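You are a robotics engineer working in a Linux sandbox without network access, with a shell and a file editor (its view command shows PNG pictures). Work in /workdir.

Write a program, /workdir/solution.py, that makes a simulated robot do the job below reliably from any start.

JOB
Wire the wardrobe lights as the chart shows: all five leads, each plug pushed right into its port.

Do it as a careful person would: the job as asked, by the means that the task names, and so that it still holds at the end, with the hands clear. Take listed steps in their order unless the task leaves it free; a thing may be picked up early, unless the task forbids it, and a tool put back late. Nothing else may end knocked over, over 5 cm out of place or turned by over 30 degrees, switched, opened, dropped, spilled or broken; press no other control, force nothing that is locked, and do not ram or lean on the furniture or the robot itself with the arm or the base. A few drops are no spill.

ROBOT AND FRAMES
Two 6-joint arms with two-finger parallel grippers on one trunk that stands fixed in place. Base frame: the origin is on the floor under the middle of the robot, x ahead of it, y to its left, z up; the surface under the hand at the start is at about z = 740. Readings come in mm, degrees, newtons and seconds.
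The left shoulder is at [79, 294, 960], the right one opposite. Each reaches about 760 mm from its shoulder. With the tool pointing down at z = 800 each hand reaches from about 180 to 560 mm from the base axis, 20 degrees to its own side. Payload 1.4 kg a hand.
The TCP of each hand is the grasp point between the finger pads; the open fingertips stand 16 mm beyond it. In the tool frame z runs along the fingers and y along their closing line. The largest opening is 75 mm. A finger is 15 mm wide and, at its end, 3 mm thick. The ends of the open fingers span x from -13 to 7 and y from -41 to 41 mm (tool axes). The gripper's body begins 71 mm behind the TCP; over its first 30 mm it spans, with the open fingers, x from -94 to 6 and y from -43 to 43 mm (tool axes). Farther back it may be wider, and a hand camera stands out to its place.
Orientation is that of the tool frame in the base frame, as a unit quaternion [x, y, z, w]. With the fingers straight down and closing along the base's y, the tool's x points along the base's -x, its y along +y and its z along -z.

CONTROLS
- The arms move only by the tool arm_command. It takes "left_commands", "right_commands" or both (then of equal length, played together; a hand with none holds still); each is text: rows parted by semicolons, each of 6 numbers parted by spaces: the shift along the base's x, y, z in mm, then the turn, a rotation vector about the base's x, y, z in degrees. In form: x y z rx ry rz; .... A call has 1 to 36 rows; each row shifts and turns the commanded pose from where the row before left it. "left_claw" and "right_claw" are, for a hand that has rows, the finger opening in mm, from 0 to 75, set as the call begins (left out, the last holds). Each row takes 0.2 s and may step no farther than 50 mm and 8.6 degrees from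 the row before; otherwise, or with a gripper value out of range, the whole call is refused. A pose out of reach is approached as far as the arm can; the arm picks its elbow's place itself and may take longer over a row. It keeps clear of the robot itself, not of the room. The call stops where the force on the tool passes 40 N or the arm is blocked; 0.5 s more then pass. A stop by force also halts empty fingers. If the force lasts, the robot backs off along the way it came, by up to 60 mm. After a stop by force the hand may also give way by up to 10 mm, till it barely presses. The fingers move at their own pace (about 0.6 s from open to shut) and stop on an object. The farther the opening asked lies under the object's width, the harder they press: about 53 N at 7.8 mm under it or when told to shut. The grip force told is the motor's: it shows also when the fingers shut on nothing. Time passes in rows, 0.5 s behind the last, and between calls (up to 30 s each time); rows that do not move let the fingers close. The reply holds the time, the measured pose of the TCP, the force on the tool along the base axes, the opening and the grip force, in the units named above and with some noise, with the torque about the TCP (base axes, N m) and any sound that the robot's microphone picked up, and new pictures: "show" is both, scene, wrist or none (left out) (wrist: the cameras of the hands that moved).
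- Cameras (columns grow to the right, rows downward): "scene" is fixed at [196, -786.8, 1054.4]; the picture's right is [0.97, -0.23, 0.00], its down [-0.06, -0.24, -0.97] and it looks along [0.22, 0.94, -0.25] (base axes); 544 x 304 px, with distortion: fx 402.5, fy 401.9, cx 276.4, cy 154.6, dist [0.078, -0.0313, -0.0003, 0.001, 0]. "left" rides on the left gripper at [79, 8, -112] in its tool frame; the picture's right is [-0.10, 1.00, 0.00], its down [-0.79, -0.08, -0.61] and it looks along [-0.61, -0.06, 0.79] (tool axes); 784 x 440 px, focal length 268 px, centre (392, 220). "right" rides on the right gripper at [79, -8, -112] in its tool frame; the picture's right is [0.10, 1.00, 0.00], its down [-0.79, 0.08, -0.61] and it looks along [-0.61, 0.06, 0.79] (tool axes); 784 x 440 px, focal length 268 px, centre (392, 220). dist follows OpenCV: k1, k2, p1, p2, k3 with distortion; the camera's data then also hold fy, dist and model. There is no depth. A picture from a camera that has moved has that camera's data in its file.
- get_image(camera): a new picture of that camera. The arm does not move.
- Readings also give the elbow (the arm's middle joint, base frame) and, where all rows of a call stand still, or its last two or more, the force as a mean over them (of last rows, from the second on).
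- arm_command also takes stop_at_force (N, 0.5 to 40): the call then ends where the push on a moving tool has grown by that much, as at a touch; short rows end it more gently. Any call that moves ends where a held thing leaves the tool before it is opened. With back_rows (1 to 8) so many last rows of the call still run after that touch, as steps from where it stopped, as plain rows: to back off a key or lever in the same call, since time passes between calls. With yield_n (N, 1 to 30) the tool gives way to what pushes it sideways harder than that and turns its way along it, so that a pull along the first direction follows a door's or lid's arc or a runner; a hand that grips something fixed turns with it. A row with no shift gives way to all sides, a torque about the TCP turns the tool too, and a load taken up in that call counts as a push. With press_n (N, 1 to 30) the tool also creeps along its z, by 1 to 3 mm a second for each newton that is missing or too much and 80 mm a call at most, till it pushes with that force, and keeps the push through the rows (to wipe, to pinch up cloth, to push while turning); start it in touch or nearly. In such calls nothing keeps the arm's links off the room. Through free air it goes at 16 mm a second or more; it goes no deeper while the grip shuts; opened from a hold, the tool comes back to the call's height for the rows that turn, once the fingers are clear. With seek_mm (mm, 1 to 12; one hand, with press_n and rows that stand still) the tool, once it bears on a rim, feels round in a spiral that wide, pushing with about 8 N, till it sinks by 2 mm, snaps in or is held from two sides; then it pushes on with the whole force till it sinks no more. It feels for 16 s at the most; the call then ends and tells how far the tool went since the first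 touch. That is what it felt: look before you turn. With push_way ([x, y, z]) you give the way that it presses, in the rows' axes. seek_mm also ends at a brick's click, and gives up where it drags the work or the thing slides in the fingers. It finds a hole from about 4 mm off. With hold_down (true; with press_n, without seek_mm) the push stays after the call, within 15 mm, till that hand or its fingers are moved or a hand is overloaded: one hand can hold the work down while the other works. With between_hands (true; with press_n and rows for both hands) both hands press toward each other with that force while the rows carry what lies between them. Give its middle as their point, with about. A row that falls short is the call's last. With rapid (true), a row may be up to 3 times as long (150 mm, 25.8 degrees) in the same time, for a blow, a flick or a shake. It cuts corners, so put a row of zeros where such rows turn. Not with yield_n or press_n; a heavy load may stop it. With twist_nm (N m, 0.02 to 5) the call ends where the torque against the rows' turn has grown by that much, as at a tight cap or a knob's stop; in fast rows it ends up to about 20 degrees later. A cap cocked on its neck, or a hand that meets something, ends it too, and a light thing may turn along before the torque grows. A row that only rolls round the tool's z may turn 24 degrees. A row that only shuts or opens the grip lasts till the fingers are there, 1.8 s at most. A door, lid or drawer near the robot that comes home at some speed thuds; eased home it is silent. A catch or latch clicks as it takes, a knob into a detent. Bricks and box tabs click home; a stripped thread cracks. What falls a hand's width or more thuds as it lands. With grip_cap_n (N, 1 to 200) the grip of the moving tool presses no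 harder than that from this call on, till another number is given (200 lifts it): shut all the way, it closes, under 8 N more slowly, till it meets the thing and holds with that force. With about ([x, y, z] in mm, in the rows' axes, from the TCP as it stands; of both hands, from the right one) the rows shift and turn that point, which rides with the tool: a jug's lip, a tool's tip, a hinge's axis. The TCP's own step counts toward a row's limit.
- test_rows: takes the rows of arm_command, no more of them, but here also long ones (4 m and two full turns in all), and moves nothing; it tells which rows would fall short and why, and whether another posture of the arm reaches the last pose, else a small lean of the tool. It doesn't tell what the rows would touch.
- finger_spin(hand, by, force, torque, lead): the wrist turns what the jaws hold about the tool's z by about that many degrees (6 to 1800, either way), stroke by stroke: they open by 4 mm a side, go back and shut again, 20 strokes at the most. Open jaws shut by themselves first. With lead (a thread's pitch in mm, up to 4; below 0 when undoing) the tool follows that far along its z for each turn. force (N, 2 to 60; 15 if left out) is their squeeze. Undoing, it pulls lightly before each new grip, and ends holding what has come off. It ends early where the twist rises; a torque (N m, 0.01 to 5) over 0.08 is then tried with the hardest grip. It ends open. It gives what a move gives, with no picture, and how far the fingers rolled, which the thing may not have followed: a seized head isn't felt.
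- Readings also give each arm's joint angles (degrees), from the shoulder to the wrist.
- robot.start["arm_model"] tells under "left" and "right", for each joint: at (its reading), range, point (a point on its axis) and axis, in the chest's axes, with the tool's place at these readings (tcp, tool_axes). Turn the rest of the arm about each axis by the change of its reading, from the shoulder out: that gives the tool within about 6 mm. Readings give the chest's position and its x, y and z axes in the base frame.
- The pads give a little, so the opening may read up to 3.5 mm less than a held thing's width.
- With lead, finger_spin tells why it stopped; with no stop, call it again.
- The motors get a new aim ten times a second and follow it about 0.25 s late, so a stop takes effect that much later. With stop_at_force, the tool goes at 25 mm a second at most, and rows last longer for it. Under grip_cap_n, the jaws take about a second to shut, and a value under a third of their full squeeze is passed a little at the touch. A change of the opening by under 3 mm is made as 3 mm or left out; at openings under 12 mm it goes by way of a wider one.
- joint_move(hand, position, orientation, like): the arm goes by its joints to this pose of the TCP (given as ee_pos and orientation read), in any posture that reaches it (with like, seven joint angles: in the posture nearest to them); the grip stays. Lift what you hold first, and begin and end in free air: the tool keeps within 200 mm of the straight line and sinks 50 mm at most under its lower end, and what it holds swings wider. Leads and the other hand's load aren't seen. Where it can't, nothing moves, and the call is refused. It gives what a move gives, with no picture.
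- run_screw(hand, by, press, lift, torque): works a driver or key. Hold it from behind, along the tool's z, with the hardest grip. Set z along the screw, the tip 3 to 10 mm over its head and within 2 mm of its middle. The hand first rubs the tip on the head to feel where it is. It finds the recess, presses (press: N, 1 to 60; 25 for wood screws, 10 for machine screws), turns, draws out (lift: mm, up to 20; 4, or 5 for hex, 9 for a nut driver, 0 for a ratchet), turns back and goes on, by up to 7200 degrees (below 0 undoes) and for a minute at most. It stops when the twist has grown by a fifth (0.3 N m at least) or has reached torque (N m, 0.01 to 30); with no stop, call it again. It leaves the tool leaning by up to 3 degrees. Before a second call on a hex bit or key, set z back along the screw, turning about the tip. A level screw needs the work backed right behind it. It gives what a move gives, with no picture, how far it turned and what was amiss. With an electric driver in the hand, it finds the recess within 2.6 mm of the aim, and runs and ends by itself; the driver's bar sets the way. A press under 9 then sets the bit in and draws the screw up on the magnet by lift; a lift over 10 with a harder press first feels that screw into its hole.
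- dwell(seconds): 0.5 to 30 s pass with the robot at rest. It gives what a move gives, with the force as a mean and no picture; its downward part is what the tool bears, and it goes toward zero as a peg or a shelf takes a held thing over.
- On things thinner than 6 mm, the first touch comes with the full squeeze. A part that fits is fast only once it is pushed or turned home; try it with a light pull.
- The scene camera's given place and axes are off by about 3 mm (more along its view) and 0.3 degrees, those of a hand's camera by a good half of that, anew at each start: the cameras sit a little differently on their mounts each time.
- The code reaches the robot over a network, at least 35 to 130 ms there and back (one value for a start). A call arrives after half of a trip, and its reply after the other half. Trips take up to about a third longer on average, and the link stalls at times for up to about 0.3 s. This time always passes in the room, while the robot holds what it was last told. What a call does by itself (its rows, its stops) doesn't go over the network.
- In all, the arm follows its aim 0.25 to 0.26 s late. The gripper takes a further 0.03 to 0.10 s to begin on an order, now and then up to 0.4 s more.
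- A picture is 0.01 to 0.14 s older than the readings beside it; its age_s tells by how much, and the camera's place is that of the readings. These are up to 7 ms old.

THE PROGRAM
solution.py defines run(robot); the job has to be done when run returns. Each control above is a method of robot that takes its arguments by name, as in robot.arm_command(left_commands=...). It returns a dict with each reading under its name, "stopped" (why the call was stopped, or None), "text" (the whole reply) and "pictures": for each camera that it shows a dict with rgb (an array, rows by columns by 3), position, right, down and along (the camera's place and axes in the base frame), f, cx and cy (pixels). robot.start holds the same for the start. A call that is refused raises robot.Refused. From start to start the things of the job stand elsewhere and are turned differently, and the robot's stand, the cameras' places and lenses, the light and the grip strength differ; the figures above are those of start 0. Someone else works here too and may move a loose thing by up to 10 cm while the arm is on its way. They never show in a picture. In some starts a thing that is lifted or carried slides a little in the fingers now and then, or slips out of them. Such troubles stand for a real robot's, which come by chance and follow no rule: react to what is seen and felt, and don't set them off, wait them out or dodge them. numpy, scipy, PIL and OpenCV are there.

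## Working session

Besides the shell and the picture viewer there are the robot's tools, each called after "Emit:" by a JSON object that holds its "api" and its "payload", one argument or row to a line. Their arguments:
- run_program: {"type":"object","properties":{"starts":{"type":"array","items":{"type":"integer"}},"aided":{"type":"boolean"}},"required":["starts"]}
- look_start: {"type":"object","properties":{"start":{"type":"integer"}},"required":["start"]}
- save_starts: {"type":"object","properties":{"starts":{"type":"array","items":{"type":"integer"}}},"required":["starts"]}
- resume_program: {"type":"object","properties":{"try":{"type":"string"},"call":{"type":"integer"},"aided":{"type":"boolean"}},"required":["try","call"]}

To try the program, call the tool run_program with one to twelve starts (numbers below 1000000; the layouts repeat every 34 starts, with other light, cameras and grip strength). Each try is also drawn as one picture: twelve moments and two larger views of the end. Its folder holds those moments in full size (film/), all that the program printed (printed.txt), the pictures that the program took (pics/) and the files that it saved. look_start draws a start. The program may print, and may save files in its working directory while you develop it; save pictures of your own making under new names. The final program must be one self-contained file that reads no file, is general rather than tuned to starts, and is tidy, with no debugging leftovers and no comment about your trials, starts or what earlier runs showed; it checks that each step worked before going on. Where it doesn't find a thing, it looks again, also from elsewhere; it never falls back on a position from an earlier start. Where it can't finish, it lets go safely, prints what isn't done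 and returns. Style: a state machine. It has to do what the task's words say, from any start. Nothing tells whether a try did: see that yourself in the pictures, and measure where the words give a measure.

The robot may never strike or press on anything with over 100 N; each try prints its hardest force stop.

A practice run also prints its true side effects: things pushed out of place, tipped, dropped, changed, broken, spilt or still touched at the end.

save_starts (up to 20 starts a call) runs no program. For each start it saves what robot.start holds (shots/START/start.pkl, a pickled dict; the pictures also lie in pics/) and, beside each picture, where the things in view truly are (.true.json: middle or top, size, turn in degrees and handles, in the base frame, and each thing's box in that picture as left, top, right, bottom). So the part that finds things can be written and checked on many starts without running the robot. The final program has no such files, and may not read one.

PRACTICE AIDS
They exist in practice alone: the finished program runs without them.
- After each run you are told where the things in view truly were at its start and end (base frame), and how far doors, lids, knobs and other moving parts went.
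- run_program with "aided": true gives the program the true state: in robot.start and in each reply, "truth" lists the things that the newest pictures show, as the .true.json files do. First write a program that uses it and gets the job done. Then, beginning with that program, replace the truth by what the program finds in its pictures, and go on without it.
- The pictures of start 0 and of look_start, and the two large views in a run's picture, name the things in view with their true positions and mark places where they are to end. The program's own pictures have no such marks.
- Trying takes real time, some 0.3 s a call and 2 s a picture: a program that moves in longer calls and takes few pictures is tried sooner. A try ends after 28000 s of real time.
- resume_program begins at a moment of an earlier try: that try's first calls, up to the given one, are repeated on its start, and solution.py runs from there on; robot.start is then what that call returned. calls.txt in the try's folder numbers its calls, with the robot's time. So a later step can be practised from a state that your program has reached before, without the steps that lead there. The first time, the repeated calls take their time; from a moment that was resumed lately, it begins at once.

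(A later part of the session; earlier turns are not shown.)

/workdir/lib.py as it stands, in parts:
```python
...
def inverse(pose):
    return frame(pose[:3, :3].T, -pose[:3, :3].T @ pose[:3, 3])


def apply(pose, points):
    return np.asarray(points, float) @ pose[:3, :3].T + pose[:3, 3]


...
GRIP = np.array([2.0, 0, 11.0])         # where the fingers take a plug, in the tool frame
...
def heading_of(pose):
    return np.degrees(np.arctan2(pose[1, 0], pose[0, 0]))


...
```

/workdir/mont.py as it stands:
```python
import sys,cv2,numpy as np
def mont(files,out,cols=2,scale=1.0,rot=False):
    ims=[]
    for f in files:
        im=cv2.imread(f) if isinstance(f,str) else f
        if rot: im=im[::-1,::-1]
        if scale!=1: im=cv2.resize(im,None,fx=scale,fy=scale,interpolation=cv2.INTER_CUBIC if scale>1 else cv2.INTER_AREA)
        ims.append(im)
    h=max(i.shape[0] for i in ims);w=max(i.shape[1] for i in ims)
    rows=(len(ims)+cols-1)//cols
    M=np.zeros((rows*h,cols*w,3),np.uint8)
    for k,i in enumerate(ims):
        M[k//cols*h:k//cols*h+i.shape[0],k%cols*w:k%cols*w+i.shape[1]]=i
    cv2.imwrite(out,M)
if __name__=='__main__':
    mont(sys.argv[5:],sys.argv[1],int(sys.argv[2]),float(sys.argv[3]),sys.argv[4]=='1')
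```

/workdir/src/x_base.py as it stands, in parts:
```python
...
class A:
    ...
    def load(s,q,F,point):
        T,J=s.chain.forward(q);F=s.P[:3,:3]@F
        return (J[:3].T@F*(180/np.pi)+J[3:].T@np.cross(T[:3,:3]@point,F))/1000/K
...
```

```bash
cd /workdir && cat > sm.py <<'E'
# sm.py RUN... : one line per attempt
import sys,pickle,numpy as np
from lib import *
np.set_printoptions(suppress=True,linewidth=220,precision=1)
def f(a,p=0): return '('+' '.join(f'{v:.{p}f}' for v in a)+')'
for run in sys.argv[1:]:
    L=pickle.load(open(f'runs/{run}/log.pkl','rb'));print('#####',run);line='';pan=None;st='';hand=None;real=[]
    for kind,n,k in L:
        if kind=='state':
            st=k['name']
            if st=='approach': print(line);line=f"{n} {k['port']}:";hand=None
            elif st in('let_go','set_down','finish') or st not in('find_panel','survey','choose','grasp','carry','brace','enter','push','release','withdraw','unbrace'): line+=f' <{st.upper()}@{n}>'
            elif st=='survey': line+=' |S'
        elif kind=='call' and 't' in k['reply']:
            r=k['reply'];real.append(k.get('real'))
            for t in r.get('truth',[]):
                if 'panel' in t['name']:
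                    p=np.r_[t['centre'][:2],t['yaw']]
                    if pan is not None and np.abs(p-pan).max()>1.5: line+=f' PANEL{f(p-pan)}@{n}{st}'
                    if pan is None or np.abs(p-pan).max()>1.5: pan=p
            if r.get('stopped'): line+=f" STOP@{n}{st}[{r['stopped'][11:45]}]"
            if 'out of reach' in r['text']: line+=f' REACH@{n}{st}'
            if r.get('heard'): line+=f" '{r['heard']}'"
            if st=='brace': hf=r[('left' if 'left_commands' in k['args'] else 'right')+'_force']
        elif kind=='locate':
            if not k['ok']: line+=f" NOLOC@{n}({k['share']:.2f})"
            if st=='grasp' and hand is None: hand=k['hand'];line+=' '+hand[0]
        elif kind=='spot' and k['share']<.55: line+=f" spot{k['share']:.2f}@{n}"
        elif kind=='grasped': line+=f" g{f(apply(inverse(k['held']),GRIP),1)}{k['share']:.2f} h{heading_of(k['plug']):.0f}"
        elif kind=='brace': br=k['pose']
        elif kind=='watch' and st in('enter','push'): line+=f" {st[0]}{f(k['tip'],1)}"
        elif kind=='released': line+=f" R{f(k['tip'],1)}{k['share']:.2f} B"+('None' if br is None else f(apply(br,GRIP)[:2])+f(hf))
    print(line);print('real',round(real[-1]-real[1]))
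E
python3 sm.py 012_start0 012_start1 012_start14
```

```text
##### 012_start0
 |S
2 SPLITTER 1: l g(-3.0 0.2 0.1)0.88 h0 REACH@11brace e(80.3 3.3 -2.1) e(93.8 0.5 0.7) 'snap' p(99.3 0.7 0.7) R(99.7 0.2 0.1)0.92 B(-30 -110)(0 -3 13) |S
20 SPLITTER IN: l g(-2.7 0.0 0.5)0.68 h1 REACH@29brace e(81.2 -1.3 -2.9) e(93.8 0.9 -0.0) 'snap' p(99.4 0.8 0.3) R(99.7 0.4 0.0)0.58 B(-40 -70)(1 -1 12) REACH@36withdraw |S REACH@39survey
40 SWITCH OUT: l g(-5.6 0.7 -1.9)0.59 h43 e(81.9 -3.5 1.2) e(88.6 -4.5 0.7) e(86.3 0.1 2.1) e(92.5 -0.2 2.4) 'snap' p(97.8 -0.1 2.4) R(99.8 0.1 -0.0)0.45 B(-30 30)(2 -3 22) |S NOLOC@57(0.32)
58 DRIVER OUT: l g(-4.4 -0.0 -0.7)0.81 h0 REACH@66brace e(80.6 -2.6 -0.6) e(92.7 0.3 1.9) PANEL(5 -1 -1)@70push 'snap' p(97.9 0.1 3.1) R(100.1 0.3 -0.1)0.75 B(-60 170)(1 -0 16) |S REACH@74survey NOLOC@75(0.23)
76 SWITCH IN: l g(-7.3 0.6 4.8)0.71 h5 <LET_GO@80> |S
84 SWITCH IN: l g(-5.2 0.2 4.3)0.72 h4 <LET_GO@88> |S
92 LIGHT 1: r g(-8.9 -1.6 2.4)0.91 h22 REACH@101brace e(79.5 -2.4 0.9) e(90.0 -2.2 2.9) e(86.1 -6.7 4.7) e(90.1 -3.9 4.0) e(85.0 -6.7 0.5) e(90.3 -3.7 -0.9) e(86.9 -4.1 2.2) e(92.7 0.0 0.8) 'snap' p(99.6 0.1 1.0) R(100.0 -0.2 0.0)0.92 B(-30 10)(0 2 20) |S PANEL(-1 2 0)@115survey
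116 SPLITTER 2: l g(-3.0 0.2 0.9)0.89 h-0 e(84.9 1.5 1.6) e(94.4 0.1 0.1) 'snap' p(99.2 -0.3 0.0) R(99.2 0.4 0.0)0.86 B(-10 -190)(2 0 20) |S
133 LIGHT 3: r g(-2.1 -1.2 2.1)0.81 h0 e(81.6 -0.0 0.6) e(94.7 -0.2 0.7) 'snap' p(98.6 -0.5 0.8) R(99.4 -0.0 0.1)0.92 B(-30 -180)(2 3 21) |S
149 SPLITTER 3: r g(-3.6 -1.4 1.8)0.83 h-2 STOP@157brace[row 4 (left hand): the force on th] e(81.1 -1.4 3.1) e(90.9 -1.0 2.9) e(85.0 -6.5 4.2) e(90.5 -1.5 5.4) e(86.6 -4.4 0.6) e(94.3 0.2 -0.2) PANEL(12 -1 0)@165push 'snap' p(99.9 0.2 0.7) R(99.4 -0.4 0.1)0.94 B(-10 120)(-0 -0 0) |S
170 LIGHT 2: r STOP@173grasp[row 5 (right hand): the force on t] g(-7.2 -1.7 1.8)0.90 h-15 e(81.1 0.2 -0.1) e(93.5 1.0 -0.3) 'snap' p(99.0 0.5 -0.2) R(99.5 0.0 0.1)0.88 B(-20 -80)(0 2 22) |S
187 SWITCH IN: l g(-5.7 0.1 0.8)0.73 h3 e(79.7 -0.3 -2.8) e(93.9 0.2 0.6) 'snap' p(99.1 0.3 0.5) R(99.5 0.1 -0.1)0.74 B(-30 70)(1 -4 24) |S NOLOC@202(0.14)
real 1350
##### 012_start1
 |S
2 SPLITTER 1: l g(-4.2 -0.5 2.1)0.83 h1 STOP@11brace[row 4 (right hand): the force on t] e(80.1 -0.5 1.1) e(90.3 -2.5 5.1) e(84.7 2.9 -0.6) e(90.4 -0.6 7.3) e(87.2 2.5 -0.5) e(94.3 0.5 0.7) PANEL(12 1 -1)@19push 'snap' p(98.3 0.9 0.9) R(98.5 0.1 0.1)0.94 B(-100 -100)(-1 0 -0) |S
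24 SPLITTER IN: l g(-4.0 -0.1 2.6)0.79 h-0 REACH@33brace e(82.6 -1.0 2.2) e(89.8 -1.9 6.2) e(86.5 2.0 2.3) e(89.8 -1.1 7.1) e(86.6 2.5 -0.2) e(93.9 -0.8 0.4) 'snap' p(98.0 -0.2 0.5) R(98.6 0.3 0.1)0.49 B(-140 -50)(-1 -3 21) REACH@44withdraw |S
47 SWITCH OUT: l g(-4.2 -2.1 3.3)0.40 h37 e(81.9 -2.4 2.1) e(89.3 -3.3 4.0) e(84.9 0.5 2.0) e(89.7 -0.7 5.4) e(86.0 2.2 -1.9) e(93.3 -0.1 -0.2) p(95.1 0.2 -0.1) p(95.2 -0.0 -0.3) PANEL(11 -1 -1)@64push 'snap' p(98.0 0.6 0.4) R(98.9 0.4 0.0)0.29 B(-140 40)(1 -4 25) |S
69 DRIVER OUT: l g(-4.5 -0.4 2.2)0.71 h1 e(80.4 -0.6 -0.7) e(94.1 -0.1 0.8) 'snap' p(98.0 -0.0 0.4) R(98.5 -0.1 -0.1)0.81 B(-130 190)(3 -2 21) |S REACH@84survey
86 SWITCH IN: l g(-2.0 -0.3 2.7)0.69 h8 STOP@94brace[row 3 (right hand): the force on t] e(75.4 2.3 -6.7) e(94.3 -0.1 0.3) PANEL(21 0 -3)@98push p(75.2 2.0 -2.9) PANEL(20 1 -2)@99push p(71.0 10.4 5.0) PANEL(5 -1 -1)@100push p(121.4 9.2 23.5) R(98.9 0.0 -0.0)0.05 B(-130 90)(-1 -0 0) |S REACH@104survey
106 LIGHT 1: REACH@107approach r g(-7.1 0.6 -0.4)0.85 h24 e(78.3 -0.3 -2.1) e(94.3 -0.8 0.3) 'snap' p(99.7 -0.4 0.3) R(100.2 0.1 0.2)0.86 B(-140 -10)(1 2 21) |S REACH@124survey
126 SPLITTER 2: REACH@127approach r g(-6.5 0.2 1.8)0.87 h2 e(81.4 0.8 2.2) e(96.0 -0.3 0.1) 'snap' p(101.0 -0.0 -0.4) R(99.6 0.1 0.3)0.89 B(-120 140)(-1 1 28) |S
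145 LIGHT 3: r g(-4.5 0.4 0.5)0.79 h1 e(74.2 1.0 -11.1) e(95.0 -0.1 0.2) 'snap' p(100.1 -0.1 0.2) R(100.6 0.0 0.3)0.89 B(-140 -200)(1 3 21) |S REACH@161survey
163 SPLITTER 3: REACH@164approach r g(-2.3 0.1 0.3)0.85 h-3 e(77.2 -2.8 -10.9) e(94.4 0.3 0.2) 'snap' p(99.8 0.5 0.4) R(99.7 -0.4 0.4)0.90 B(-140 90)(-0 3 27) |S REACH@181survey
183 LIGHT 2: r g(-3.0 -0.5 0.1)0.62 h-12 e(77.5 -5.3 -8.4) e(91.0 -2.5 -0.9) e(79.2 -5.1 -3.6) e(90.9 -2.3 1.2) e(82.7 -4.7 -4.7) e(90.8 -2.7 1.1) e(83.1 -2.2 -1.4) e(90.5 -0.6 2.9) e(84.7 -3.7 -1.6) e(90.6 -2.7 2.8) <SET_DOWN@201> <LET_GO@202> |S REACH@206survey
208 LIGHT 2: r g(-6.3 -0.4 0.5)0.80 h-27 e(79.3 2.1 -0.1) e(93.8 1.7 0.6) 'snap' p(99.8 1.4 0.7) R(100.4 0.4 0.2)0.89 B(-130 -100)(0 3 22) |S REACH@223survey
real 1487
##### 012_start14
 |S
2 SPLITTER 1: r g(-5.1 1.7 1.2)0.89 h0 e(79.4 0.0 -2.7) e(94.6 0.3 1.0) 'snap' p(99.6 0.7 0.7) R(99.9 0.1 -0.1)0.92 B(-140 170)(0 4 26) |S
19 SPLITTER IN: r g(-5.1 1.5 1.9)0.76 h0 REACH@28brace e(81.2 -0.2 -2.9) e(95.1 0.7 0.1) 'snap' p(100.8 1.0 -0.2) R(100.1 0.1 -0.1)0.41 B(-140 210)(-1 3 23) REACH@35withdraw |S
38 SWITCH OUT: spot0.42@39 |S
41 SWITCH OUT: l g(-6.1 -2.5 2.4)0.71 h42 REACH@49brace e(82.3 2.9 -5.1) e(95.0 0.1 -0.5) PANEL(7 0 0)@53push 'snap' p(100.3 0.7 -0.1) R(99.5 0.3 0.1)0.65 B(-140 50)(-0 -1 14) |S
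58 DRIVER OUT: l g(1.8 -1.7 1.9)0.84 h1 <LET_GO@62> |S
66 DRIVER OUT: l g(-0.2 -1.8 1.7)0.82 h2 <LET_GO@70> |S
74 SWITCH IN: l g(0.9 -1.9 2.4)0.80 h1 <LET_GO@78> |S
82 SWITCH IN: l g(-1.8 -2.2 2.4)0.79 h2 REACH@90brace e(84.7 -0.4 -1.1) e(95.6 -0.1 -0.4) PANEL(5 0 -1)@94push STOP@94push[row 8 (right hand): the force on t] p(97.4 0.2 0.1) PANEL(25 3 -3)@96push p(99.2 0.6 2.4) PANEL(24 5 -3)@97push p(64.8 3.3 9.3) R(100.0 0.0 0.0)0.00 B(-130 90)(0 -1 20) |S REACH@101survey
103 LIGHT 1: r g(-3.2 1.5 0.3)0.90 h26 e(82.2 -2.1 -0.7) e(93.8 0.1 1.2) 'snap' p(99.4 0.2 1.2) R(99.9 -0.1 0.1)0.93 B(-140 -10)(2 4 24) |S REACH@118survey
120 SPLITTER 2: REACH@121approach r g(-6.4 1.8 1.1)0.91 h3 e(78.7 -1.9 -1.3) e(94.0 0.8 -0.1) 'snap' p(100.4 0.4 -0.3) R(99.6 0.1 0.2)0.94 B(-140 130)(2 2 24) |S REACH@137survey
139 LIGHT 3: r g(-3.9 2.1 1.5)0.82 h1 STOP@147brace[row 8 (left hand): the arm was blo] e(85.6 -2.6 7.8) PANEL(2 -1 0)@150enter e(91.2 -3.3 10.3) e(87.3 -0.3 5.0) e(90.9 -0.5 9.8) e(84.0 3.3 -1.9) PANEL(2 0 1)@154enter e(90.8 0.5 5.8) e(85.0 3.0 3.4) e(90.6 1.8 5.5) e(86.4 1.8 3.1) e(91.0 -0.6 6.9) <SET_DOWN@158> <LET_GO@159> |S REACH@163survey
165 LIGHT 3: r g(-4.5 1.8 4.2)0.89 h5 <LET_GO@169> |S REACH@172survey
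174 SPLITTER 3: REACH@175approach r g(-5.8 1.6 1.3)0.87 h1 e(82.3 0.9 -0.3) e(90.5 1.6 4.4) e(86.6 -2.5 3.6) e(90.6 -1.7 7.1) e(83.8 -5.3 -4.4) e(90.4 -2.7 3.3) e(86.5 0.6 1.8) e(90.3 1.3 4.1) e(85.8 -3.3 2.2) e(90.6 -1.9 6.4) <SET_DOWN@194> <LET_GO@195> |S REACH@199survey
201 SPLITTER 3: REACH@202approach r g(-6.0 1.7 3.5)0.92 h16 STOP@211brace[row 3 (left hand): the force on th] e(85.3 3.2 6.0) e(90.7 4.3 10.1) e(90.0 -0.2 11.2) e(90.1 -0.5 10.6) e(85.9 -2.6 2.0) e(90.4 -0.3 7.1) e(86.0 -1.9 2.2) e(90.7 -0.0 7.5) e(88.0 -2.9 4.9) e(90.5 -2.1 6.8) <SET_DOWN@222> <LET_GO@223> |S REACH@227survey
229 LIGHT 2: r g(-3.2 2.2 4.7)0.84 h-19 <LET_GO@233> |S REACH@236survey
238 LIGHT 2: r g(-0.5 2.2 0.8)0.86 h-19 <LET_GO@242> |S REACH@245survey
247 DRIVER OUT: l g(2.2 -1.9 1.8)0.73 h3 <LET_GO@251> |S REACH@254survey
256 DRIVER OUT: l g(-5.4 -1.9 2.3)0.73 h3 e(78.7 -4.0 -2.4) e(90.6 -4.0 4.9) e(82.9 -0.3 2.2) e(94.2 0.1 0.8) 'snap' p(99.6 0.1 0.5) R(100.5 0.2 -0.1)0.79 B(-140 190)(2 -3 22) |S REACH@273survey
real 1662
```

```bash
cd /workdir && python3 rep.py 012_start1 0 24 | cut -c1-330 | grep -v match
```

```text
== find_panel None
     loc l 0.75 G [-169.7  484.   218.1] jump [-26.3  13.   -3.6] [-0.5 -0.6 -2.3] cpu 0.8
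     loc r 0.66 G [-127.  -111.6  196.5] jump [-35.7   7.6  -0.3] [-2.2  0.1 -2. ] cpu 0.8
== survey None
 1 l t4.1 rows9 F [-2.7  0.4 -1.6] Fo [-0.1 -0.2 -0.3] w 0.0 
     G [-68.  211.1 182.9] lag [ 5.  -1.1 -0.8  0.3 -0.1  0.3]
     loc l 0.81 G [-77.2 211.7 189.4] jump [-9.1  0.6  6.5] [ 0.1 -0.4  0.6] cpu 0.2
 2 r t5.6 rows4 F [-2.9 -1.1 -1. ] Fo [-2.5  0.7 -0.8] w 0.0 
     G [ -64.  -119.9  183.2] lag [ 1.2 -0.1 -1.2  0.2  0.6  0.1]
     loc r 0.68 G [ -66.  -117.   182.9] jump [-2.   3.  -0.3] [-0.   0.1  0. ] cpu 0.1
== choose None
== approach SPLITTER 1
 3 r t9.8 rows4 F [3.  0.5 0.7] Fo [-2.3  0.9 -0.8] w 0.0 
     G [ -61.6 -187.9  179.3] lag [-1.5 -2.2  2.7  0.8 -0.6  0.3]
 4 l t11.7 rows7 F [-1.1  1.2  0.7] Fo [2.5 0.6 0.6] w 24.0 
     G [ 25.2 124.4  59.4] lag [ 0.9 -1.7 -3.9  0.4  0.1  0.5]
     loc l 0.69 G [ 21.3 122.1  58.4] jump [-3.8 -2.2 -0.9] [0.5 0.  0.1] cpu 0.1
     spot [ 31.5 122.3   5.5  -0. ] 0.8 was [ 32.  122.8   5.5   0.5]
== grasp SPLITTER 1
 5 l t13.4 rows5 F [0.3 0.1 1.1] Fo [2.4 1.1 0.6] w 24.0 
     G [ 26.7 121.6  26.2] lag [-1.2  0.8 -6.7  0.   0.4 -0.1]
     loc l 0.7 G [ 25.9 119.7  26.5] jump [-0.9 -1.9  0.2] [ 0.1  0.2 -0.2] cpu 0.1
     spot [ 31.6 122.3   5.5   0. ] 0.86 was [ 31.5 122.3   5.5  -0. ]
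 6 l t17.1 rows15 F [-0.1 -0.2 -0. ] Fo [2.5 1.  0.5] w 24.0 
     G [ 27.6 120.    7.9] lag [-1.9  2.2 -3.9  0.4  0.4  0.1]
 7 l t18.6 rows4 F [ 0.6 -0.8  0.2] Fo [2.2 0.7 0.5] w 9.6 
     G [ 27.5 120.    7.8] lag [-1.8  2.2 -3.8  0.3  0.4  0.1]
     loc l 0.68 G [ 27.7 120.3   7.6] jump [ 0.2  0.3 -0.2] [ 0.   0.2 -0.1] cpu 0.1
     grasped G in plug [-4.2 -0.5  2.1] 0.83 [ 31.9 120.8   5.5   0.9]
== carry SPLITTER 1
 8 l t21.3 rows10 F [-3.9  2.4  0.3] Fo [2.1 0.7 0.8] w 9.4 
     G [43.6 38.6 34.3] lag [-0.3  0.8 -3.2  0.6  0.1  0. ]
     loc l 0.68 G [41.8 38.1 33.2] jump [-1.8 -0.5 -1.1] [-0.1 -0.3  0.1] cpu 0.2
     tip [68.6 -1.4 14.3] refit [68.7 -1.4 13.8] 0.9 rot [-0.7 -0.3  0. ] drot [ 0.   0.2 -0. ]
== brace SPLITTER 1
     brace (array([-100., -100.,    5.]), array([ 0.4,  0.3, -0.9]))
 9 r t23.7 rows8 F [0.4 0.4 0.8] Fo [-3.2  1.9 -0.3] w 0.0 
     G [ -96.9 -101.7   58.6] lag [-3.1  1.7 -3.6  0.1  0.1  1. ]
     loc r 0.63 G [ -97.6 -102.3   57.3] jump [-0.7 -0.5 -1.3] [ 0.7  0.2 -1.1] cpu 0.2
     brace (array([-100., -100.,    5.]), array([ 0.4,  0.3, -0.9]))
 10 r t25.6 rows5 F [-0.3 -0.   1.3] Fo [-2.7  2.  -0. ] w 0.0 
     G [ -96.6 -100.2   22.9] lag [-3.3  0.2 -5.9 -0.1  0.3  0.6]
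 11 r t26.8 rows8 F [ 0.4 -1.4  0. ] Fo [ 0.5 -1.1 -0.2] w 0.0 ['stopped in row 4 (right hand): the force on the tool passed its limit at 40 N (the readings are from after the stop); the commanded pose is now the measured one']
 12 r t27.8 rows2 F [-0.2 -0.2  0.1] Fo [-0.1  0.2 -0.4] w 0.0 
     G [-113.3 -109.9    7. ] lag [0. 0. 0. 0. 0. 0.]
== enter SPLITTER 1
 13 l t31.3 rows15 F [-1.9  0.8 -0.1] Fo [-0.1  0.2 -0. ] w 9.4 
     G [54.  39.6 20.7] lag [ 1.3 -0.1 -1.6  0.4 -0.   0.2]
     loc l 0.63 G [53.4 39.2 20.2] jump [-0.6 -0.4 -0.5] [ 0.1  0.  -0. ] cpu 0.1
     tip [80.1 -0.5  1.1] refit [80.1 -0.5  1. ] 0.89 rot [-0.4  0.  -0.3] drot [-0.   0.4 -0.1]
 14 l t35.4 rows17 F [-11.4   0.7  -0.4] Fo [0.2 0.1 0.3] w 9.4 
     G [67.1 38.5 25.2] lag [ 68.9   0.6  30.5  -3.2 -14.6   3.8]
     loc l 0.65 G [63.6 37.1 24.5] jump [-3.5 -1.3 -0.7] [ 0.1  0.4 -0.4] cpu 0.1
     tip [90.3 -2.5  5.1] refit [89.8 -2.6  5. ] 0.93 rot [-0.4  0.6 -0.2] drot [ 0.   0.4 -0. ]
== enter SPLITTER 1
 15 l t39.0 rows15 F [-1.9  1.5 -0.6] Fo [ 0.2 -0.6  0. ] w 9.4 
     G [53.4 39.6 17.8] lag [ 1.7 -0.1  3.3  0.  -0.6  0.2]
     loc l 0.62 G [58.  42.2 18.5] jump [4.6 2.6 0.7] [-0.1 -0.5  0.6] cpu 0.1
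     tip [84.7  2.9 -0.6] refit [85.4  2.9 -1.3] 0.9 rot [-0.1  0.1  0.4] drot [-0.  -0.2 -0.3]
 16 l t43.1 rows17 F [-14.6   3.3   0.2] Fo [-0.2 -0.2  0.3] w 9.4 
     G [68.2 41.8 26.9] lag [ 67.8  -2.7  28.7  -3.6 -14.3   3.6]
     loc l 0.64 G [63.7 38.9 26.6] jump [-4.6 -2.9 -0.4] [ 0.1  0.4 -0.6] cpu 0.1
     tip [90.4 -0.6  7.3] refit [90.7 -0.6  6.8] 0.93 rot [-0.1  0.3 -0.1] drot [-0.  -0.3 -0.3]
== enter SPLITTER 1
 17 l t46.8 rows15 F [ 0.8 -0.5 -0.1] Fo [-0.2  0.   0.2] w 9.4 
     G [55.9 39.1 18.2] lag [-0.6  0.4 -1.1  0.3 -0.2  0. ]
     loc l 0.63 G [60.5 41.8 18.4] jump [4.6 2.7 0.3] [-0.1 -0.5  0.6] cpu 0.1
     tip [87.2  2.5 -0.5] refit [87.2  2.5 -1. ] 0.92 rot [-0.4 -0.3  0.6] drot [-0.   0.4 -0.1]
 18 l t50.8 rows17 F [-13.7   3.   -2.5] Fo [ 0.2 -0.3  0.2] w 9.4 
     G [72.1 42.5 20.7] lag [ 64.   -3.3  34.9  -3.6 -13.9   3.3]
     loc l 0.63 G [67.6 39.9 19.8] jump [-4.5 -2.5 -1. ] [ 0.1  0.6 -0.6] cpu 0.1
     tip [94.3  0.5  0.7] refit [94.6  0.5  0.5] 0.93 rot [0.  0.  0.2] drot [ 0.  -0.3 -0.1]
== push SPLITTER 1
 19 l t54.5 rows15 F [-0.1  0.8 -2.9] Fo [-0.   0.  -0.1] w 9.4 ['heard: snap']
     G [79.2 37.  19.1] lag [-5.7  2.5  0.   0.8  0.8 -0.4]
     loc l 0.65 G [71.5 39.8 19.4] jump [-7.6  2.8  0.3] [-0.  -0.5  1. ] cpu 0.1
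     tip [98.3  0.9  0.9] refit [97.9  0.8  0.6] 0.89 rot [-0.8 -1.2  1.3] drot [0.  0.8 0.1]
== release SPLITTER 1
 20 l t56.1 rows4 F [ 0.1  0.  -0.7] Fo [ 0.  -0.2  0.2] w 23.5 
     G [70.  41.  18.8] lag [-4.2  1.4  0.6  0.4  0.4 -0.3]
 21 l t57.7 rows5 F [-0.4  0.3 -1.2] Fo [-0.1 -0.1  0.2] w 23.5 
     G [65.9 43.3 43.8] lag [-0.1 -2.3 10.  -0.4 -0.8 -0.2]
     loc l 0.68 G [65.5 43.  43.9] jump [-0.3 -0.4  0.1] [-0.  -0.1 -0. ] cpu 0.1
     released {'tip': array([98.5,  0.1,  0.1]), 'share': np.float32(0.94), 'sounds': 'snap'}
== withdraw SPLITTER 1
 22 r t59.5 rows6 F [ 0.3 -0.3 -1.2] Fo [-0.2  0.3 -1.4] w 0.0 
     G [-118.3 -113.1   70. ] lag [ 4.5  3.   6.7  0.6 -0.8 -0. ]
== survey SPLITTER 1
 23 l t61.7 rows8 F [ 3.  -0.7  0.6] Fo [ 0.1 -0.  -1.2] w 0.0 
     G [-58.9 207.7 183.2] lag [-4.   2.3 -1.2 -0.1  0.4 -0.2]
     loc l 0.79 G [-54.7 208.3 184.9] jump [4.2 0.6 1.7] [-0.4 -0.3 -0.2] cpu 0.1
 24 r t64.0 rows8 F [-2.6 -1.  -0.7] Fo [ 2.8 -0.7  0.6] w 0.0 
     G [ -67.  -120.7  181.7] lag [ 3.9  0.7  0.3 -0.2 -0.1 -1. ]
     loc r 0.64 G [ -77.8 -121.2  183.7] jump [-10.8  -0.4   1.9] [-0.6  0.   1.4] cpu 0.2
== choose SPLITTER 1
== approach SPLITTER IN
```

```bash
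cd /workdir && python3 - <<'E'
import pickle,numpy as np
for run in('012_start0','012_start1','012_start14'):
  L=pickle.load(open(f'runs/{run}/log.pkl','rb'))
  for kind,n,k in L:
    if kind=='call' and n:
        r=k['reply']
        if 'out of reach' in r['text'] or r['stopped']:
            h='left' if 'left_commands' in k['args'] else 'right'
            l=[l for l in r['text'].split('\n') if 'out of reach' in l or l.startswith('stopped')]
            print(run[4:],n,h[0],r[h+'_ee_pos'],np.round(r[h+'_joint angles']).astype(int).tolist(),str(l)[:250])
E
```

```text
start0 11 r [296.1, -79.0, 776.9] [42, 17, 0, 142, -8, 89, 2] ["right hand out of reach, approached as far as the arm can: row 4 (row 4: the arm would meet the robot's body; short by 14.0 mm and 2.0 degrees)"]
start0 29 r [282.6, -38.1, 777.6] [48, 20, 0, 136, -5, 88, 2] ["right hand out of reach, approached as far as the arm can: row 4 (row 4: the arm would meet the robot's body; short by 4.0 mm and 1.0 degrees)"]
start0 36 r [282.6, -38.1, 777.6] [48, 20, 0, 136, -5, 88, 2] ["right hand out of reach, approached as far as the arm can: row 2 (row 2: the arm would meet the robot's body; short by 24.0 mm and 0.0 degrees)"]
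start0 39 r [282.6, -38.1, 777.6] [48, 20, 0, 136, -5, 88, 2] ["right hand out of reach, approached as far as the arm can: row 1 (row 1: the arm would meet the robot's body; short by 23.0 mm and 7.0 degrees)"]
start0 66 r [260.9, 217.4, 782.0] [69, 54, 0, 76, 17, 94, 10] ["right hand out of reach, approached as far as the arm can: row 5 (row 5: the arm would meet the robot's body; short by 21.0 mm and 3.0 degrees)"]
start0 74 l [297.8, 247.1, 936.0] [11, 5, 0, 110, 66, 90, 9] ['left hand out of reach, approached as far as the arm can: row 5 (row 5: the arm would meet the other arm; short by 10.0 mm and 1.0 degrees)']
start0 101 l [300.2, 46.5, 769.8] [47, 24, 0, 131, 0, 91, 2] ["left hand out of reach, approached as far as the arm can: row 6 (row 6: the arm would meet the robot's body; short by 11.0 mm and 2.0 degrees)"]
start0 157 l [328.3, 157.0, 770.5] [29, 16, 0, 142, -5, 92, 3] ['stopped in row 4 (left hand): the force on the tool passed its limit at 40 N (the readings are from after the stop); the commanded pose is now the measured one']
start0 173 r [385.8, -134.1, 776.2] [29, 27, 0, 121, 14, 104, 46] ['stopped in row 5 (right hand): the force on the tool passed its limit at 40 N (the readings are from after the stop); the commanded pose is now the measured one']
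start1 11 r [322.6, -120.8, 774.7] [33, 17, 0, 141, -6, 87, -2] ['stopped in row 4 (right hand): the force on the tool passed its limit at 40 N (the readings are from after the stop); the commanded pose is now the measured one']
start1 33 r [292.8, -69.3, 773.1] [43, 19, 0, 139, -6, 86, -3] ["right hand out of reach, approached as far as the arm can: row 5 (row 5: the arm would meet the robot's body; short by 9.0 mm and 2.0 degrees)"]
start1 44 r [292.2, -70.1, 773.1] [43, 19, 0, 139, -5, 86, -3] ["right hand out of reach, approached as far as the arm can: row 2 (row 2: the arm would meet the robot's body; short by 15.0 mm and 0.0 degrees)"]
start1 84 l [440.4, 229.0, 912.0] [9, 33, 0, 76, 67, 90, 9] ['left hand out of reach, approached as far as the arm can: row 4 (row 4: the arm would meet the other arm; short by 5.0 mm and 1.0 degrees)']
start1 94 r [327.0, 76.1, 777.0] [54, 39, 0, 104, 8, 87, -2] ['stopped in row 3 (right hand): the force on the tool passed its limit at 40 N (the readings are from after the stop); the commanded pose is now the measured one']
start1 104 l [483.3, 198.6, 931.2] [13, 53, 0, 39, 88, 90, 8] ['left hand out of reach, approached as far as the arm can: row 5 (row 5: joint 4 at its end (1 is at the shoulder); short by 9.0 mm and 2.0 degrees)']
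start1 107 l [481.7, 199.9, 934.7] [13, 52, 0, 40, 87, 90, 8] ['left hand out of reach, approached as far as the arm can: row 1 (row 1: joint 4 at its end (1 is at the shoulder); short by 21.0 mm and 2.0 degrees)']
start1 124 l [469.3, 190.0, 949.5] [14, 47, 0, 44, 87, 89, 6] ['left hand out of reach, approached as far as the arm can: row 6 (row 6: joint 4 at its end (1 is at the shoulder); short by 12.0 mm and 2.0 degrees)']
start1 127 l [472.5, 200.7, 946.6] [13, 49, 0, 43, 88, 89, 6] ['left hand out of reach, approached as far as the arm can: row 1 (row 1: joint 4 at its end (1 is at the shoulder); short by 25.0 mm and 3.0 degrees)']
start1 161 l [471.8, 164.0, 951.7] [17, 49, 0, 40, 87, 89, 7] ['left hand out of reach, approached as far as the arm can: row 10 (row 10: joint 4 at its end (1 is at the shoulder); short by 37.0 mm and 5.0 degrees)']
start1 164 l [472.2, 166.8, 951.2] [17, 49, 0, 40, 87, 89, 7] ['left hand out of reach, approached as far as the arm can: row 1 (row 1: joint 4 at its end (1 is at the shoulder); short by 17.0 mm and 6.0 degrees)']
start1 181 l [470.3, 201.2, 940.8] [13, 48, 0, 45, 87, 90, 7] ['left hand out of reach, approached as far as the arm can: row 5 (row 5: joint 4 at its end (1 is at the shoulder); short by 4.0 mm and 1.0 degrees)']
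start1 206 l [473.2, 177.3, 940.5] [15, 51, 0, 41, 88, 89, 6] ['left hand out of reach, approached as far as the arm can: row 8 (row 8: joint 4 at its end (1 is at the shoulder); short by 26.0 mm and 4.0 degrees)']
start1 223 l [472.0, 182.4, 942.3] [15, 50, 0, 42, 87, 90, 7] ['left hand out of reach, approached as far as the arm can: row 8 (row 8: joint 4 at its end (1 is at the shoulder); short by 20.0 mm and 3.0 degrees)']
start14 28 l [302.0, 39.6, 772.1] [47, 23, 0, 133, -4, 90, 2] ["left hand out of reach, approached as far as the arm can: row 6 (row 6: the arm would meet the robot's body; short by 18.0 mm and 3.0 degrees)"]
start14 35 l [301.5, 40.3, 772.6] [47, 23, 0, 133, -4, 90, 2] ["left hand out of reach, approached as far as the arm can: row 2 (row 2: the arm would meet the robot's body; short by 15.0 mm and 0.0 degrees)"]
start14 49 r [304.0, -132.9, 771.0] [33, 15, 0, 145, -6, 88, 0] ["right hand out of reach, approached as far as the arm can: row 4 (row 4: the arm would meet the robot's body; short by 16.0 mm and 3.0 degrees)"]
start14 90 r [315.3, -90.4, 770.4] [38, 20, 0, 137, -4, 88, 1] ["right hand out of reach, approached as far as the arm can: row 6 (row 6: the arm would meet the robot's body; short by 13.0 mm and 2.0 degrees)"]
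start14 94 l [548.5, 46.4, 787.2] [28, 62, 0, 54, 43, 98, 28] ['stopped in row 8 (right hand): the force on the tool passed its limit at 40 N (the readings are from after the stop); the commanded pose is now the measured one']
start14 101 l [571.6, 54.5, 831.9] [26, 75, 0, 19, 66, 98, 22] ["left hand out of reach, approached as far as the arm can: row 1 (row 1: the arm can't take that pose from this posture; short by 29.0 mm and 4.0 degrees)"]
start14 118 l [439.2, -19.2, 917.5] [38, 64, 0, 19, 86, 88, 16] ['left hand out of reach, approached as far as the arm can: row 5 (row 5: joint 4 at its end (1 is at the shoulder); short by 9.0 mm and 2.0 degrees)']
start14 121 l [444.3, -17.7, 922.8] [38, 65, 0, 17, 87, 88, 16] ['left hand out of reach, approached as far as the arm can: row 1 (row 1: joint 4 at its end (1 is at the shoulder); short by 31.0 mm and 5.0 degrees)']
start14 137 l [459.7, 36.3, 921.2] [32, 60, 0, 26, 86, 90, 18] ['left hand out of reach, approached as far as the arm can: row 5 (row 5: joint 4 at its end (1 is at the shoulder); short by 10.0 mm and 3.0 degrees)']
start14 147 l [374.5, -216.2, 778.6] [59, 72, 0, 38, 39, 90, 1] ['stopped in row 8 (left hand): the arm was blocked (hand on something outside); the commanded pose is now the measured one']
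start14 163 l [418.3, -93.1, 891.8] [46, 69, 0, 16, 79, 89, 12] ["left hand out of reach, approached as far as the arm can: row 4 (row 4: the arm can't take that pose from this posture; short by 9.0 mm and 2.0 degrees)"]
start14 172 l [423.2, -84.1, 890.2] [45, 69, 0, 17, 79, 88, 13] ["left hand out of reach, approached as far as the arm can: row 1 (row 1: the arm can't take that pose from this posture; short by 23.0 mm and 4.0 degrees)"]
start14 175 l [421.4, -76.1, 887.0] [44, 67, 0, 21, 78, 88, 13] ["left hand out of reach, approached as far as the arm can: row 1 (row 1: the arm can't take that pose from this posture; short by 32.0 mm and 7.0 degrees)"]
start14 199 l [454.4, 18.2, 932.6] [34, 60, 0, 25, 86, 89, 17] ['left hand out of reach, approached as far as the arm can: row 5 (row 5: joint 4 at its end (1 is at the shoulder); short by 19.0 mm and 4.0 degrees)']
start14 202 l [459.2, 16.2, 930.0] [34, 62, 0, 22, 86, 89, 17] ['left hand out of reach, approached as far as the arm can: row 1 (row 1: joint 4 at its end (1 is at the shoulder); short by 18.0 mm and 7.0 degrees)']
start14 211 l [383.4, -57.1, 776.8] [48, 43, 0, 96, 12, 90, 2] ['stopped in row 3 (left hand): the force on the tool passed its limit at 40 N (the readings are from after the stop); the commanded pose is now the measured one']
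start14 227 l [459.4, 15.0, 923.7] [34, 62, 0, 22, 86, 90, 17] ['left hand out of reach, approached as far as the arm can: row 6 (row 6: joint 4 at its end (1 is at the shoulder); short by 22.0 mm and 6.0 degrees)']
start14 236 l [462.7, 13.9, 927.3] [34, 63, 0, 20, 86, 90, 18] ['left hand out of reach, approached as far as the arm can: row 1 (row 1: joint 4 at its end (1 is at the shoulder); short by 25.0 mm and 7.0 degrees)']
start14 245 l [456.5, 19.7, 915.4] [34, 63, 0, 23, 86, 90, 18] ['left hand out of reach, approached as far as the arm can: row 1 (row 1: joint 4 at its end (1 is at the shoulder); short by 25.0 mm and 7.0 degrees)']
start14 254 l [544.0, 57.8, 884.6] [27, 69, 0, 19, 75, 97, 23] ["left hand out of reach, approached as far as the arm can: row 2 (row 2: the arm can't take that pose from this posture; short by 4.0 mm and 1.0 degrees)"]
start14 273 l [565.3, 102.2, 881.7] [21, 68, 0, 21, 73, 94, 15] ["left hand out of reach, approached as far as the arm can: row 3 (row 3: the arm can't take that pose from this posture; short by 28.0 mm and 4.0 degrees)"]
```

```bash
cd /workdir && python3 rep.py 012_start14 83 97 | cut -c1-200 | grep -v "match\|^==\|brace" ; python3 rep.py 012_start1 48 66 | cut -c1-200 | grep -v "match\|^==\|brace\|  G \[\| loc "; python3 rep.py 012_start0 201 203 | cut -c1-200
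```

```text
 83 l t211.4 rows6 F [ 2.  -0.7 -0.6] Fo [-1.1 -0.1 -0.2] w 24.0 
     G [ 20.6 283.2  51.4] lag [ 1.8  2.2  4.1  0.5 -0.8 -0.4]
     loc l 0.66 G [ 17.1 280.4  50.7] jump [-3.5 -2.8 -0.7] [ 0.1  0.8 -0.2] cpu 0.2
     spot [ 29.  285.3   5.5   1.1] 0.86 was [ 28.5 285.4   5.5  -0.2]
 84 l t213.3 rows5 F [ 0.2 -0.4  0.9] Fo [-0.8  0.2 -0.4] w 24.0 
     G [ 25.4 281.   26.2] lag [-2.4  4.  -6.7  0.7  0.1  0.4]
     loc l 0.66 G [ 24.9 280.8  26.6] jump [-0.4 -0.2  0.4] [0.  0.1 0. ] cpu 0.1
     spot [ 29.1 285.    5.5   1.1] 0.84 was [ 29.  285.3   5.5   1.1]
 85 l t217.0 rows15 F [-1.4  0.5  0.7] Fo [-1.4  0.3 -0. ] w 24.0 
     G [ 28.  280.6   8. ] lag [-4.8  4.1 -4.   0.9  0.4 -0.2]
 86 l t218.6 rows4 F [-0.8  0.2  0.1] Fo [-1.2  0.1 -0.3] w 9.4 
     G [ 28.1 281.    8. ] lag [-4.9  3.7 -4.   0.8  0.4 -0.2]
     loc l 0.65 G [ 28.4 281.5   7.9] jump [ 0.3  0.4 -0.1] [-0.   0.   0.1] cpu 0.1
     grasped G in plug [-1.8 -2.2  2.4] 0.79 [ 30.2 283.7   5.5   1.5]
 87 l t221.1 rows9 F [-4.5  2.5 -0.2] Fo [-1.4 -0.  -0.4] w 9.4 
     G [ 48.5 216.6  36.1] lag [-2.8  1.4 -4.7  0.8  0.1 -0.6]
     loc l 0.59 G [ 49.3 217.6  35.4] jump [ 0.8  1.  -0.7] [0.2 0.1 0. ] cpu 0.1
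     tip [73.6 -0.3 15.9] refit [72.8 -0.4 16. ] 0.77 rot [-0.6  0.   0.6] drot [-0.   0.8  0.2]
 88 r t223.7 rows9 F [-0.1  0.1  1. ] Fo [-3.3  1.9  0.2] w 0.0 
     G [-127.8   94.4   66.3] lag [ -2.1  -4.2 -11.2  -1.3   0.8   0.1]
     loc r 0.69 G [-129.1   90.6   64.7] jump [-1.3 -3.8 -1.6] [-0.3 -0.5 -0.9] cpu 0.2
 89 r t225.7 rows5 F [-0.1 -0.1  1.5] Fo [-3.4  2.  -0.2] w 0.0 
     G [-128.1   93.2   26.6] lag [-1.7 -3.1 -9.6 -1.   1.   0.4]
 90 r t227.5 rows8 F [ 0.9 -1.  20.5] Fo [-3.5  2.2  0.3] w 0.0 ["right hand out of reach, approached as far as the arm can: row 6 (row 6: the arm would meet the robot's body; short by 13.0 mm and 2.0
 91 r t228.5 rows2 F [ 0.6 -1.3 19.8] Fo [-3.2  1.8 -0. ] w 0.0 
     G [-149.3   80.2    5.5] lag [ 0.2  0.1  0.1  0.  -0.1 -0. ]
 92 l t232.1 rows15 F [ 1.4 -0.9 -0.4] Fo [ 0.2 -1.3 20. ] w 9.4 
     G [ 60.7 216.7  19.2] lag [-3.1  1.4  0.2  0.4 -0.5 -0.4]
     loc l 0.59 G [ 60.4 217.5  18.6] jump [-0.3  0.8 -0.5] [0.  0.2 0.1] cpu 0.1
     tip [84.7 -0.4 -1.1] refit [83.7 -0.6 -0.7] 0.78 rot [-0.4  0.7  0.5] drot [-0.   1.   0.3]
 93 l t236.2 rows17 F [-11.1   1.1  -1.9] Fo [ 0.7 -1.3 18.1] w 9.4 
     G [ 74.8 221.3  20.5] lag [ 62.8  -1.2  39.1  -3.2 -14.4   3.1]
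     loc l 0.59 G [ 71.3 217.9  19.1] jump [-3.5 -3.5 -1.4] [-0.   0.6 -0.4] cpu 0.1
     tip [95.6 -0.1 -0.4] refit [95.1 -0.1  0. ] 0.78 rot [-0.1  0.3  0.4] drot [ 0.  -0.7  0.1]
 94 l t238.4 rows15 F [ 2.2 -1.1 -2. ] Fo [ 1.  -0.2  1.2] w 9.4 ['stopped in row 8 (right hand): the force on the tool passed its limit at 40 N (the readings are from after the stop); the commanded p
 95 l t239.4 rows2 F [ 3.8 -2.4 -0.2] Fo [-0.2 -0.   0.8] w 9.4 
     G [ 77.3 215.3  18.8] lag [ 0.5  0.7 -0.4 -0.   0.1  0.1]
     loc l 0.58 G [ 73.1 217.8  19.4] jump [-4.2  2.6  0.6] [-0.  -0.6  0.9] cpu 0.1
     tip [97.4  0.2  0.1] refit [96.5  0.1  0.2] 0.72 rot [-1.2 -0.5  1.4] drot [0.  0.3 0.1]
 96 l t243.1 rows15 F [ 7.6 -2.2 -3.4] Fo [-0.2 -0.3  0.1] w 9.6 
     G [108.3 212.8  19.8] lag [-31.4   5.   -0.1   2.4   6.4  -1.2]
     loc l 0.56 G [ 75.  216.8  18.9] jump [-33.3   3.9  -1. ] [-0.1 -0.7  3.6] cpu 2.8
     tip [99.2  0.6  2.4] refit [99.4  0.5  0. ] 0.73 rot [-2.2 -7.2  4.7] drot [-0.   4.7  0.1]
 97 l t249.5 rows15 F [-1.5  1.2 -0.3] Fo [-0.3  0.2  0.2] w 9.6 
     G [ 78.6 222.8  26.4] lag [-8.5 -1.6 -7.8 -0.2  2.1 -0.9]
     loc l 0.67 G [ 40.5 220.   27.8] jump [-38.   -2.8   1.4] [0.1 0.5 2.6] cpu 1.5
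     tip [64.8  3.3  9.3] refit [64.8  3.2  6. ] 0.8 rot [ 0.2 -2.2  3.4] drot [-0.   7.1  0.1]
 48 l t128.9 rows8 F [-0.1  0.5  0.9] Fo [-2.5 -0.7 -0.7] w 24.0 
     spot [ 26.3 222.6   5.5  41. ] 0.88 was [ 25.9 222.8   5.5  41. ]
 49 l t130.7 rows5 F [ 0.2 -0.1  1.3] Fo [-2.7 -0.5 -0.5] w 24.0 
     spot [ 26.4 222.7   5.5  40.9] 0.88 was [ 26.3 222.6   5.5  41. ]
 50 l t134.3 rows15 F [-0.2  0.4  0.5] Fo [-2.1 -0.8 -0.5] w 24.0 
 51 l t135.9 rows4 F [-0.3 -0.2  0.1] Fo [-2.4 -0.5 -0.6] w 9.6 
     grasped G in plug [-4.2 -2.1  3.3] 0.4 [ 27.6 221.3   5.5  37.2]
 52 l t138.5 rows10 F [-3.4  1.2  0.5] Fo [-2.4 -0.4 -0.5] w 9.4 
     tip [68.8  3.  18.7] refit [69.1  2.9 19.4] 0.21 rot [ 0.  -1.   0.9] drot [ 0.  -0.3 -0.1]
 53 r t141.4 rows11 F [0.  0.5 1.1] Fo [-2.4  0.5  0.7] w 0.0 
 54 r t143.3 rows5 F [ 0.3 -0.1  1.2] Fo [-2.4  0.9  0.7] w 0.0 
 55 r t145.4 rows8 F [ 1.2 -3.3 24.2] Fo [-2.4  0.9  0.3] w 0.0 
 56 l t149.0 rows15 F [-0.9  0.6  0.1] Fo [ 0.7 -4.2 24.4] w 9.4 
     tip [81.9 -2.4  2.1] refit [82.  -2.4  3. ] 0.17 rot [-0.2 -0.4 -0.2] drot [ 0.  -0.9 -0.1]
 57 l t153.1 rows17 F [-15.4   1.1  -2.4] Fo [ 0.9 -3.9 24.6] w 9.4 
     tip [89.3 -3.3  4. ] refit [89.7 -3.3  4.9] 0.14 rot [-0.5  0.6 -0.2] drot [-0.  -0.4 -0.1]
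 58 l t156.7 rows15 F [ 0.   0.3 -0.5] Fo [ 1.4 -3.9 25.2] w 9.4 
     tip [84.9  0.5  2. ] refit [85.2  0.5  2.8] 0.2 rot [-0.2 -0.3  0.2] drot [ 0.  -0.5 -0.1]
 59 l t160.8 rows17 F [-14.8   1.4  -0.1] Fo [ 1.1 -3.3 24.3] w 9.4 
     tip [89.7 -0.7  5.4] refit [90.1 -0.7  6.2] 0.11 rot [-0.   0.9 -0. ] drot [ 0.  -0.6 -0. ]
 60 l t164.4 rows15 F [ 0.5  0.2 -0.3] Fo [ 1.4 -3.9 24.9] w 9.4 
     tip [86.   2.2 -1.9] refit [86.3  2.2 -0.6] 0.15 rot [ 0.1 -0.2  0.5] drot [-0.  -1.3 -0. ]
 61 l t168.5 rows17 F [-11.8   1.3  -4.6] Fo [ 1.1 -3.7 24.5] w 9.4 
     tip [93.3 -0.1 -0.2] refit [93.4 -0.1  0.1] 0.1 rot [-0.1 -0.2  0.2] drot [ 0.  -0.4 -0.1]
 62 l t172.1 rows15 F [-1.4 -0.   1.4] Fo [ 0.3 -3.9 25.6] w 9.4 
     tip [95.1  0.2 -0.1] refit [95.   0.2 -1.2] 0.05 rot [ 0.   0.9 -0. ] drot [ 0.   1.6 -0.1]
 63 l t175.8 rows15 F [ 1.6 -0.6  0.4] Fo [ 0.3 -4.3 25.3] w 9.4 
     tip [95.2 -0.  -0.3] refit [93.7 -0.  -1.7] 0.08 rot [-0.1  0.9  0. ] drot [-0.  -0.4  0. ]
 64 l t180.4 rows20 F [ 4.5 -1.2 -1.3] Fo [ 1.5 -3.5 22.8] w 9.4 ['heard: snap']
     tip [98.   0.6  0.4] refit [97.   0.5 -1.6] 0.07 rot [-0.7 -2.4  1.4] drot [-0.   0.9  0.1]
 65 l t182.1 rows4 F [ 1.9 -0.5 -0.9] Fo [ 2.1 -2.7 21.3] w 23.5 
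 66 l t183.6 rows5 F [ 0.1 -0.  -1.1] Fo [ 1.8 -2.6 21.4] w 23.5 
     released {'tip': array([98.9,  0.4,  0. ]), 'share': np.float32(0.29), 'sounds': 'snap'}
 201 r t516.0 rows11 F [ 0.2 -0.3 -1. ] Fo [-0.4  0.1 -0.8] w 0.0 
     G [-37.6  62.   72.7] lag [-2.2  4.1  7.8  1.   0.3  0.4]
== survey SWITCH IN
 202 l t518.0 rows7 F [-0.8  0.7 -1.2] Fo [ 0.3 -0.4 -0.9] w 0.0 
     G [-65.2 213.2 175.1] lag [ 1.9 -3.2  7.  -0.6 -0.7  0.6]
     loc l 0.14 G [-65.2 213.2 175.1] jump [0. 0. 0.] [0. 0. 0.] cpu 3.0
 203 r t523.9 rows11 F [-0.3 -0.3 -1.4] Fo [-0.1  0.9 -1. ] w 0.0 
     G [ -63.2 -121.   175.2] lag [ 0.2  0.8  6.8  1.  -0.4 -0.5]
     loc r 0.63 G [ -73.9 -102.6  175.2] jump [-10.6  18.4  -0. ] [ 1.7 -1.  -0.3] cpu 0.2
== choose SWITCH IN
```

```bash
cd /workdir && cat > pv.py <<'E'
# pv.py RUN n,n,... [cols] [scale] [crop x0 y0 x1 y1]: pictures of calls, upright
import sys,glob,cv2
from mont import mont
ims=[]
for n in sys.argv[2].split(','):
    run=sys.argv[1]
    if ':' in n: run,n=n.split(':')
    for f in sorted(glob.glob(f'runs/{run}/pics/{int(n):03d}_[lr]*.png')):
        im=cv2.imread(f)[::-1,::-1].copy()
        if len(sys.argv)>5:
            x0,y0,x1,y1=map(int,sys.argv[5:9]);im=im[y0:y1,x0:x1]
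        s=float(sys.argv[4]) if len(sys.argv)>4 else 1
        im=cv2.resize(im,None,fx=s,fy=s,interpolation=cv2.INTER_CUBIC if s>1 else cv2.INTER_AREA)
        cv2.putText(im,f'{run[4:]} '+f.split('/')[-1][:-4],(5,18),0,.55,(0,255,0),2);ims.append(im)
mont(ims,'v/a.png',int(sys.argv[3]) if len(sys.argv)>3 else 2)
E
python3 pv.py 012_start0 57,75,202,203,168,169
```

```text
(no output)
```

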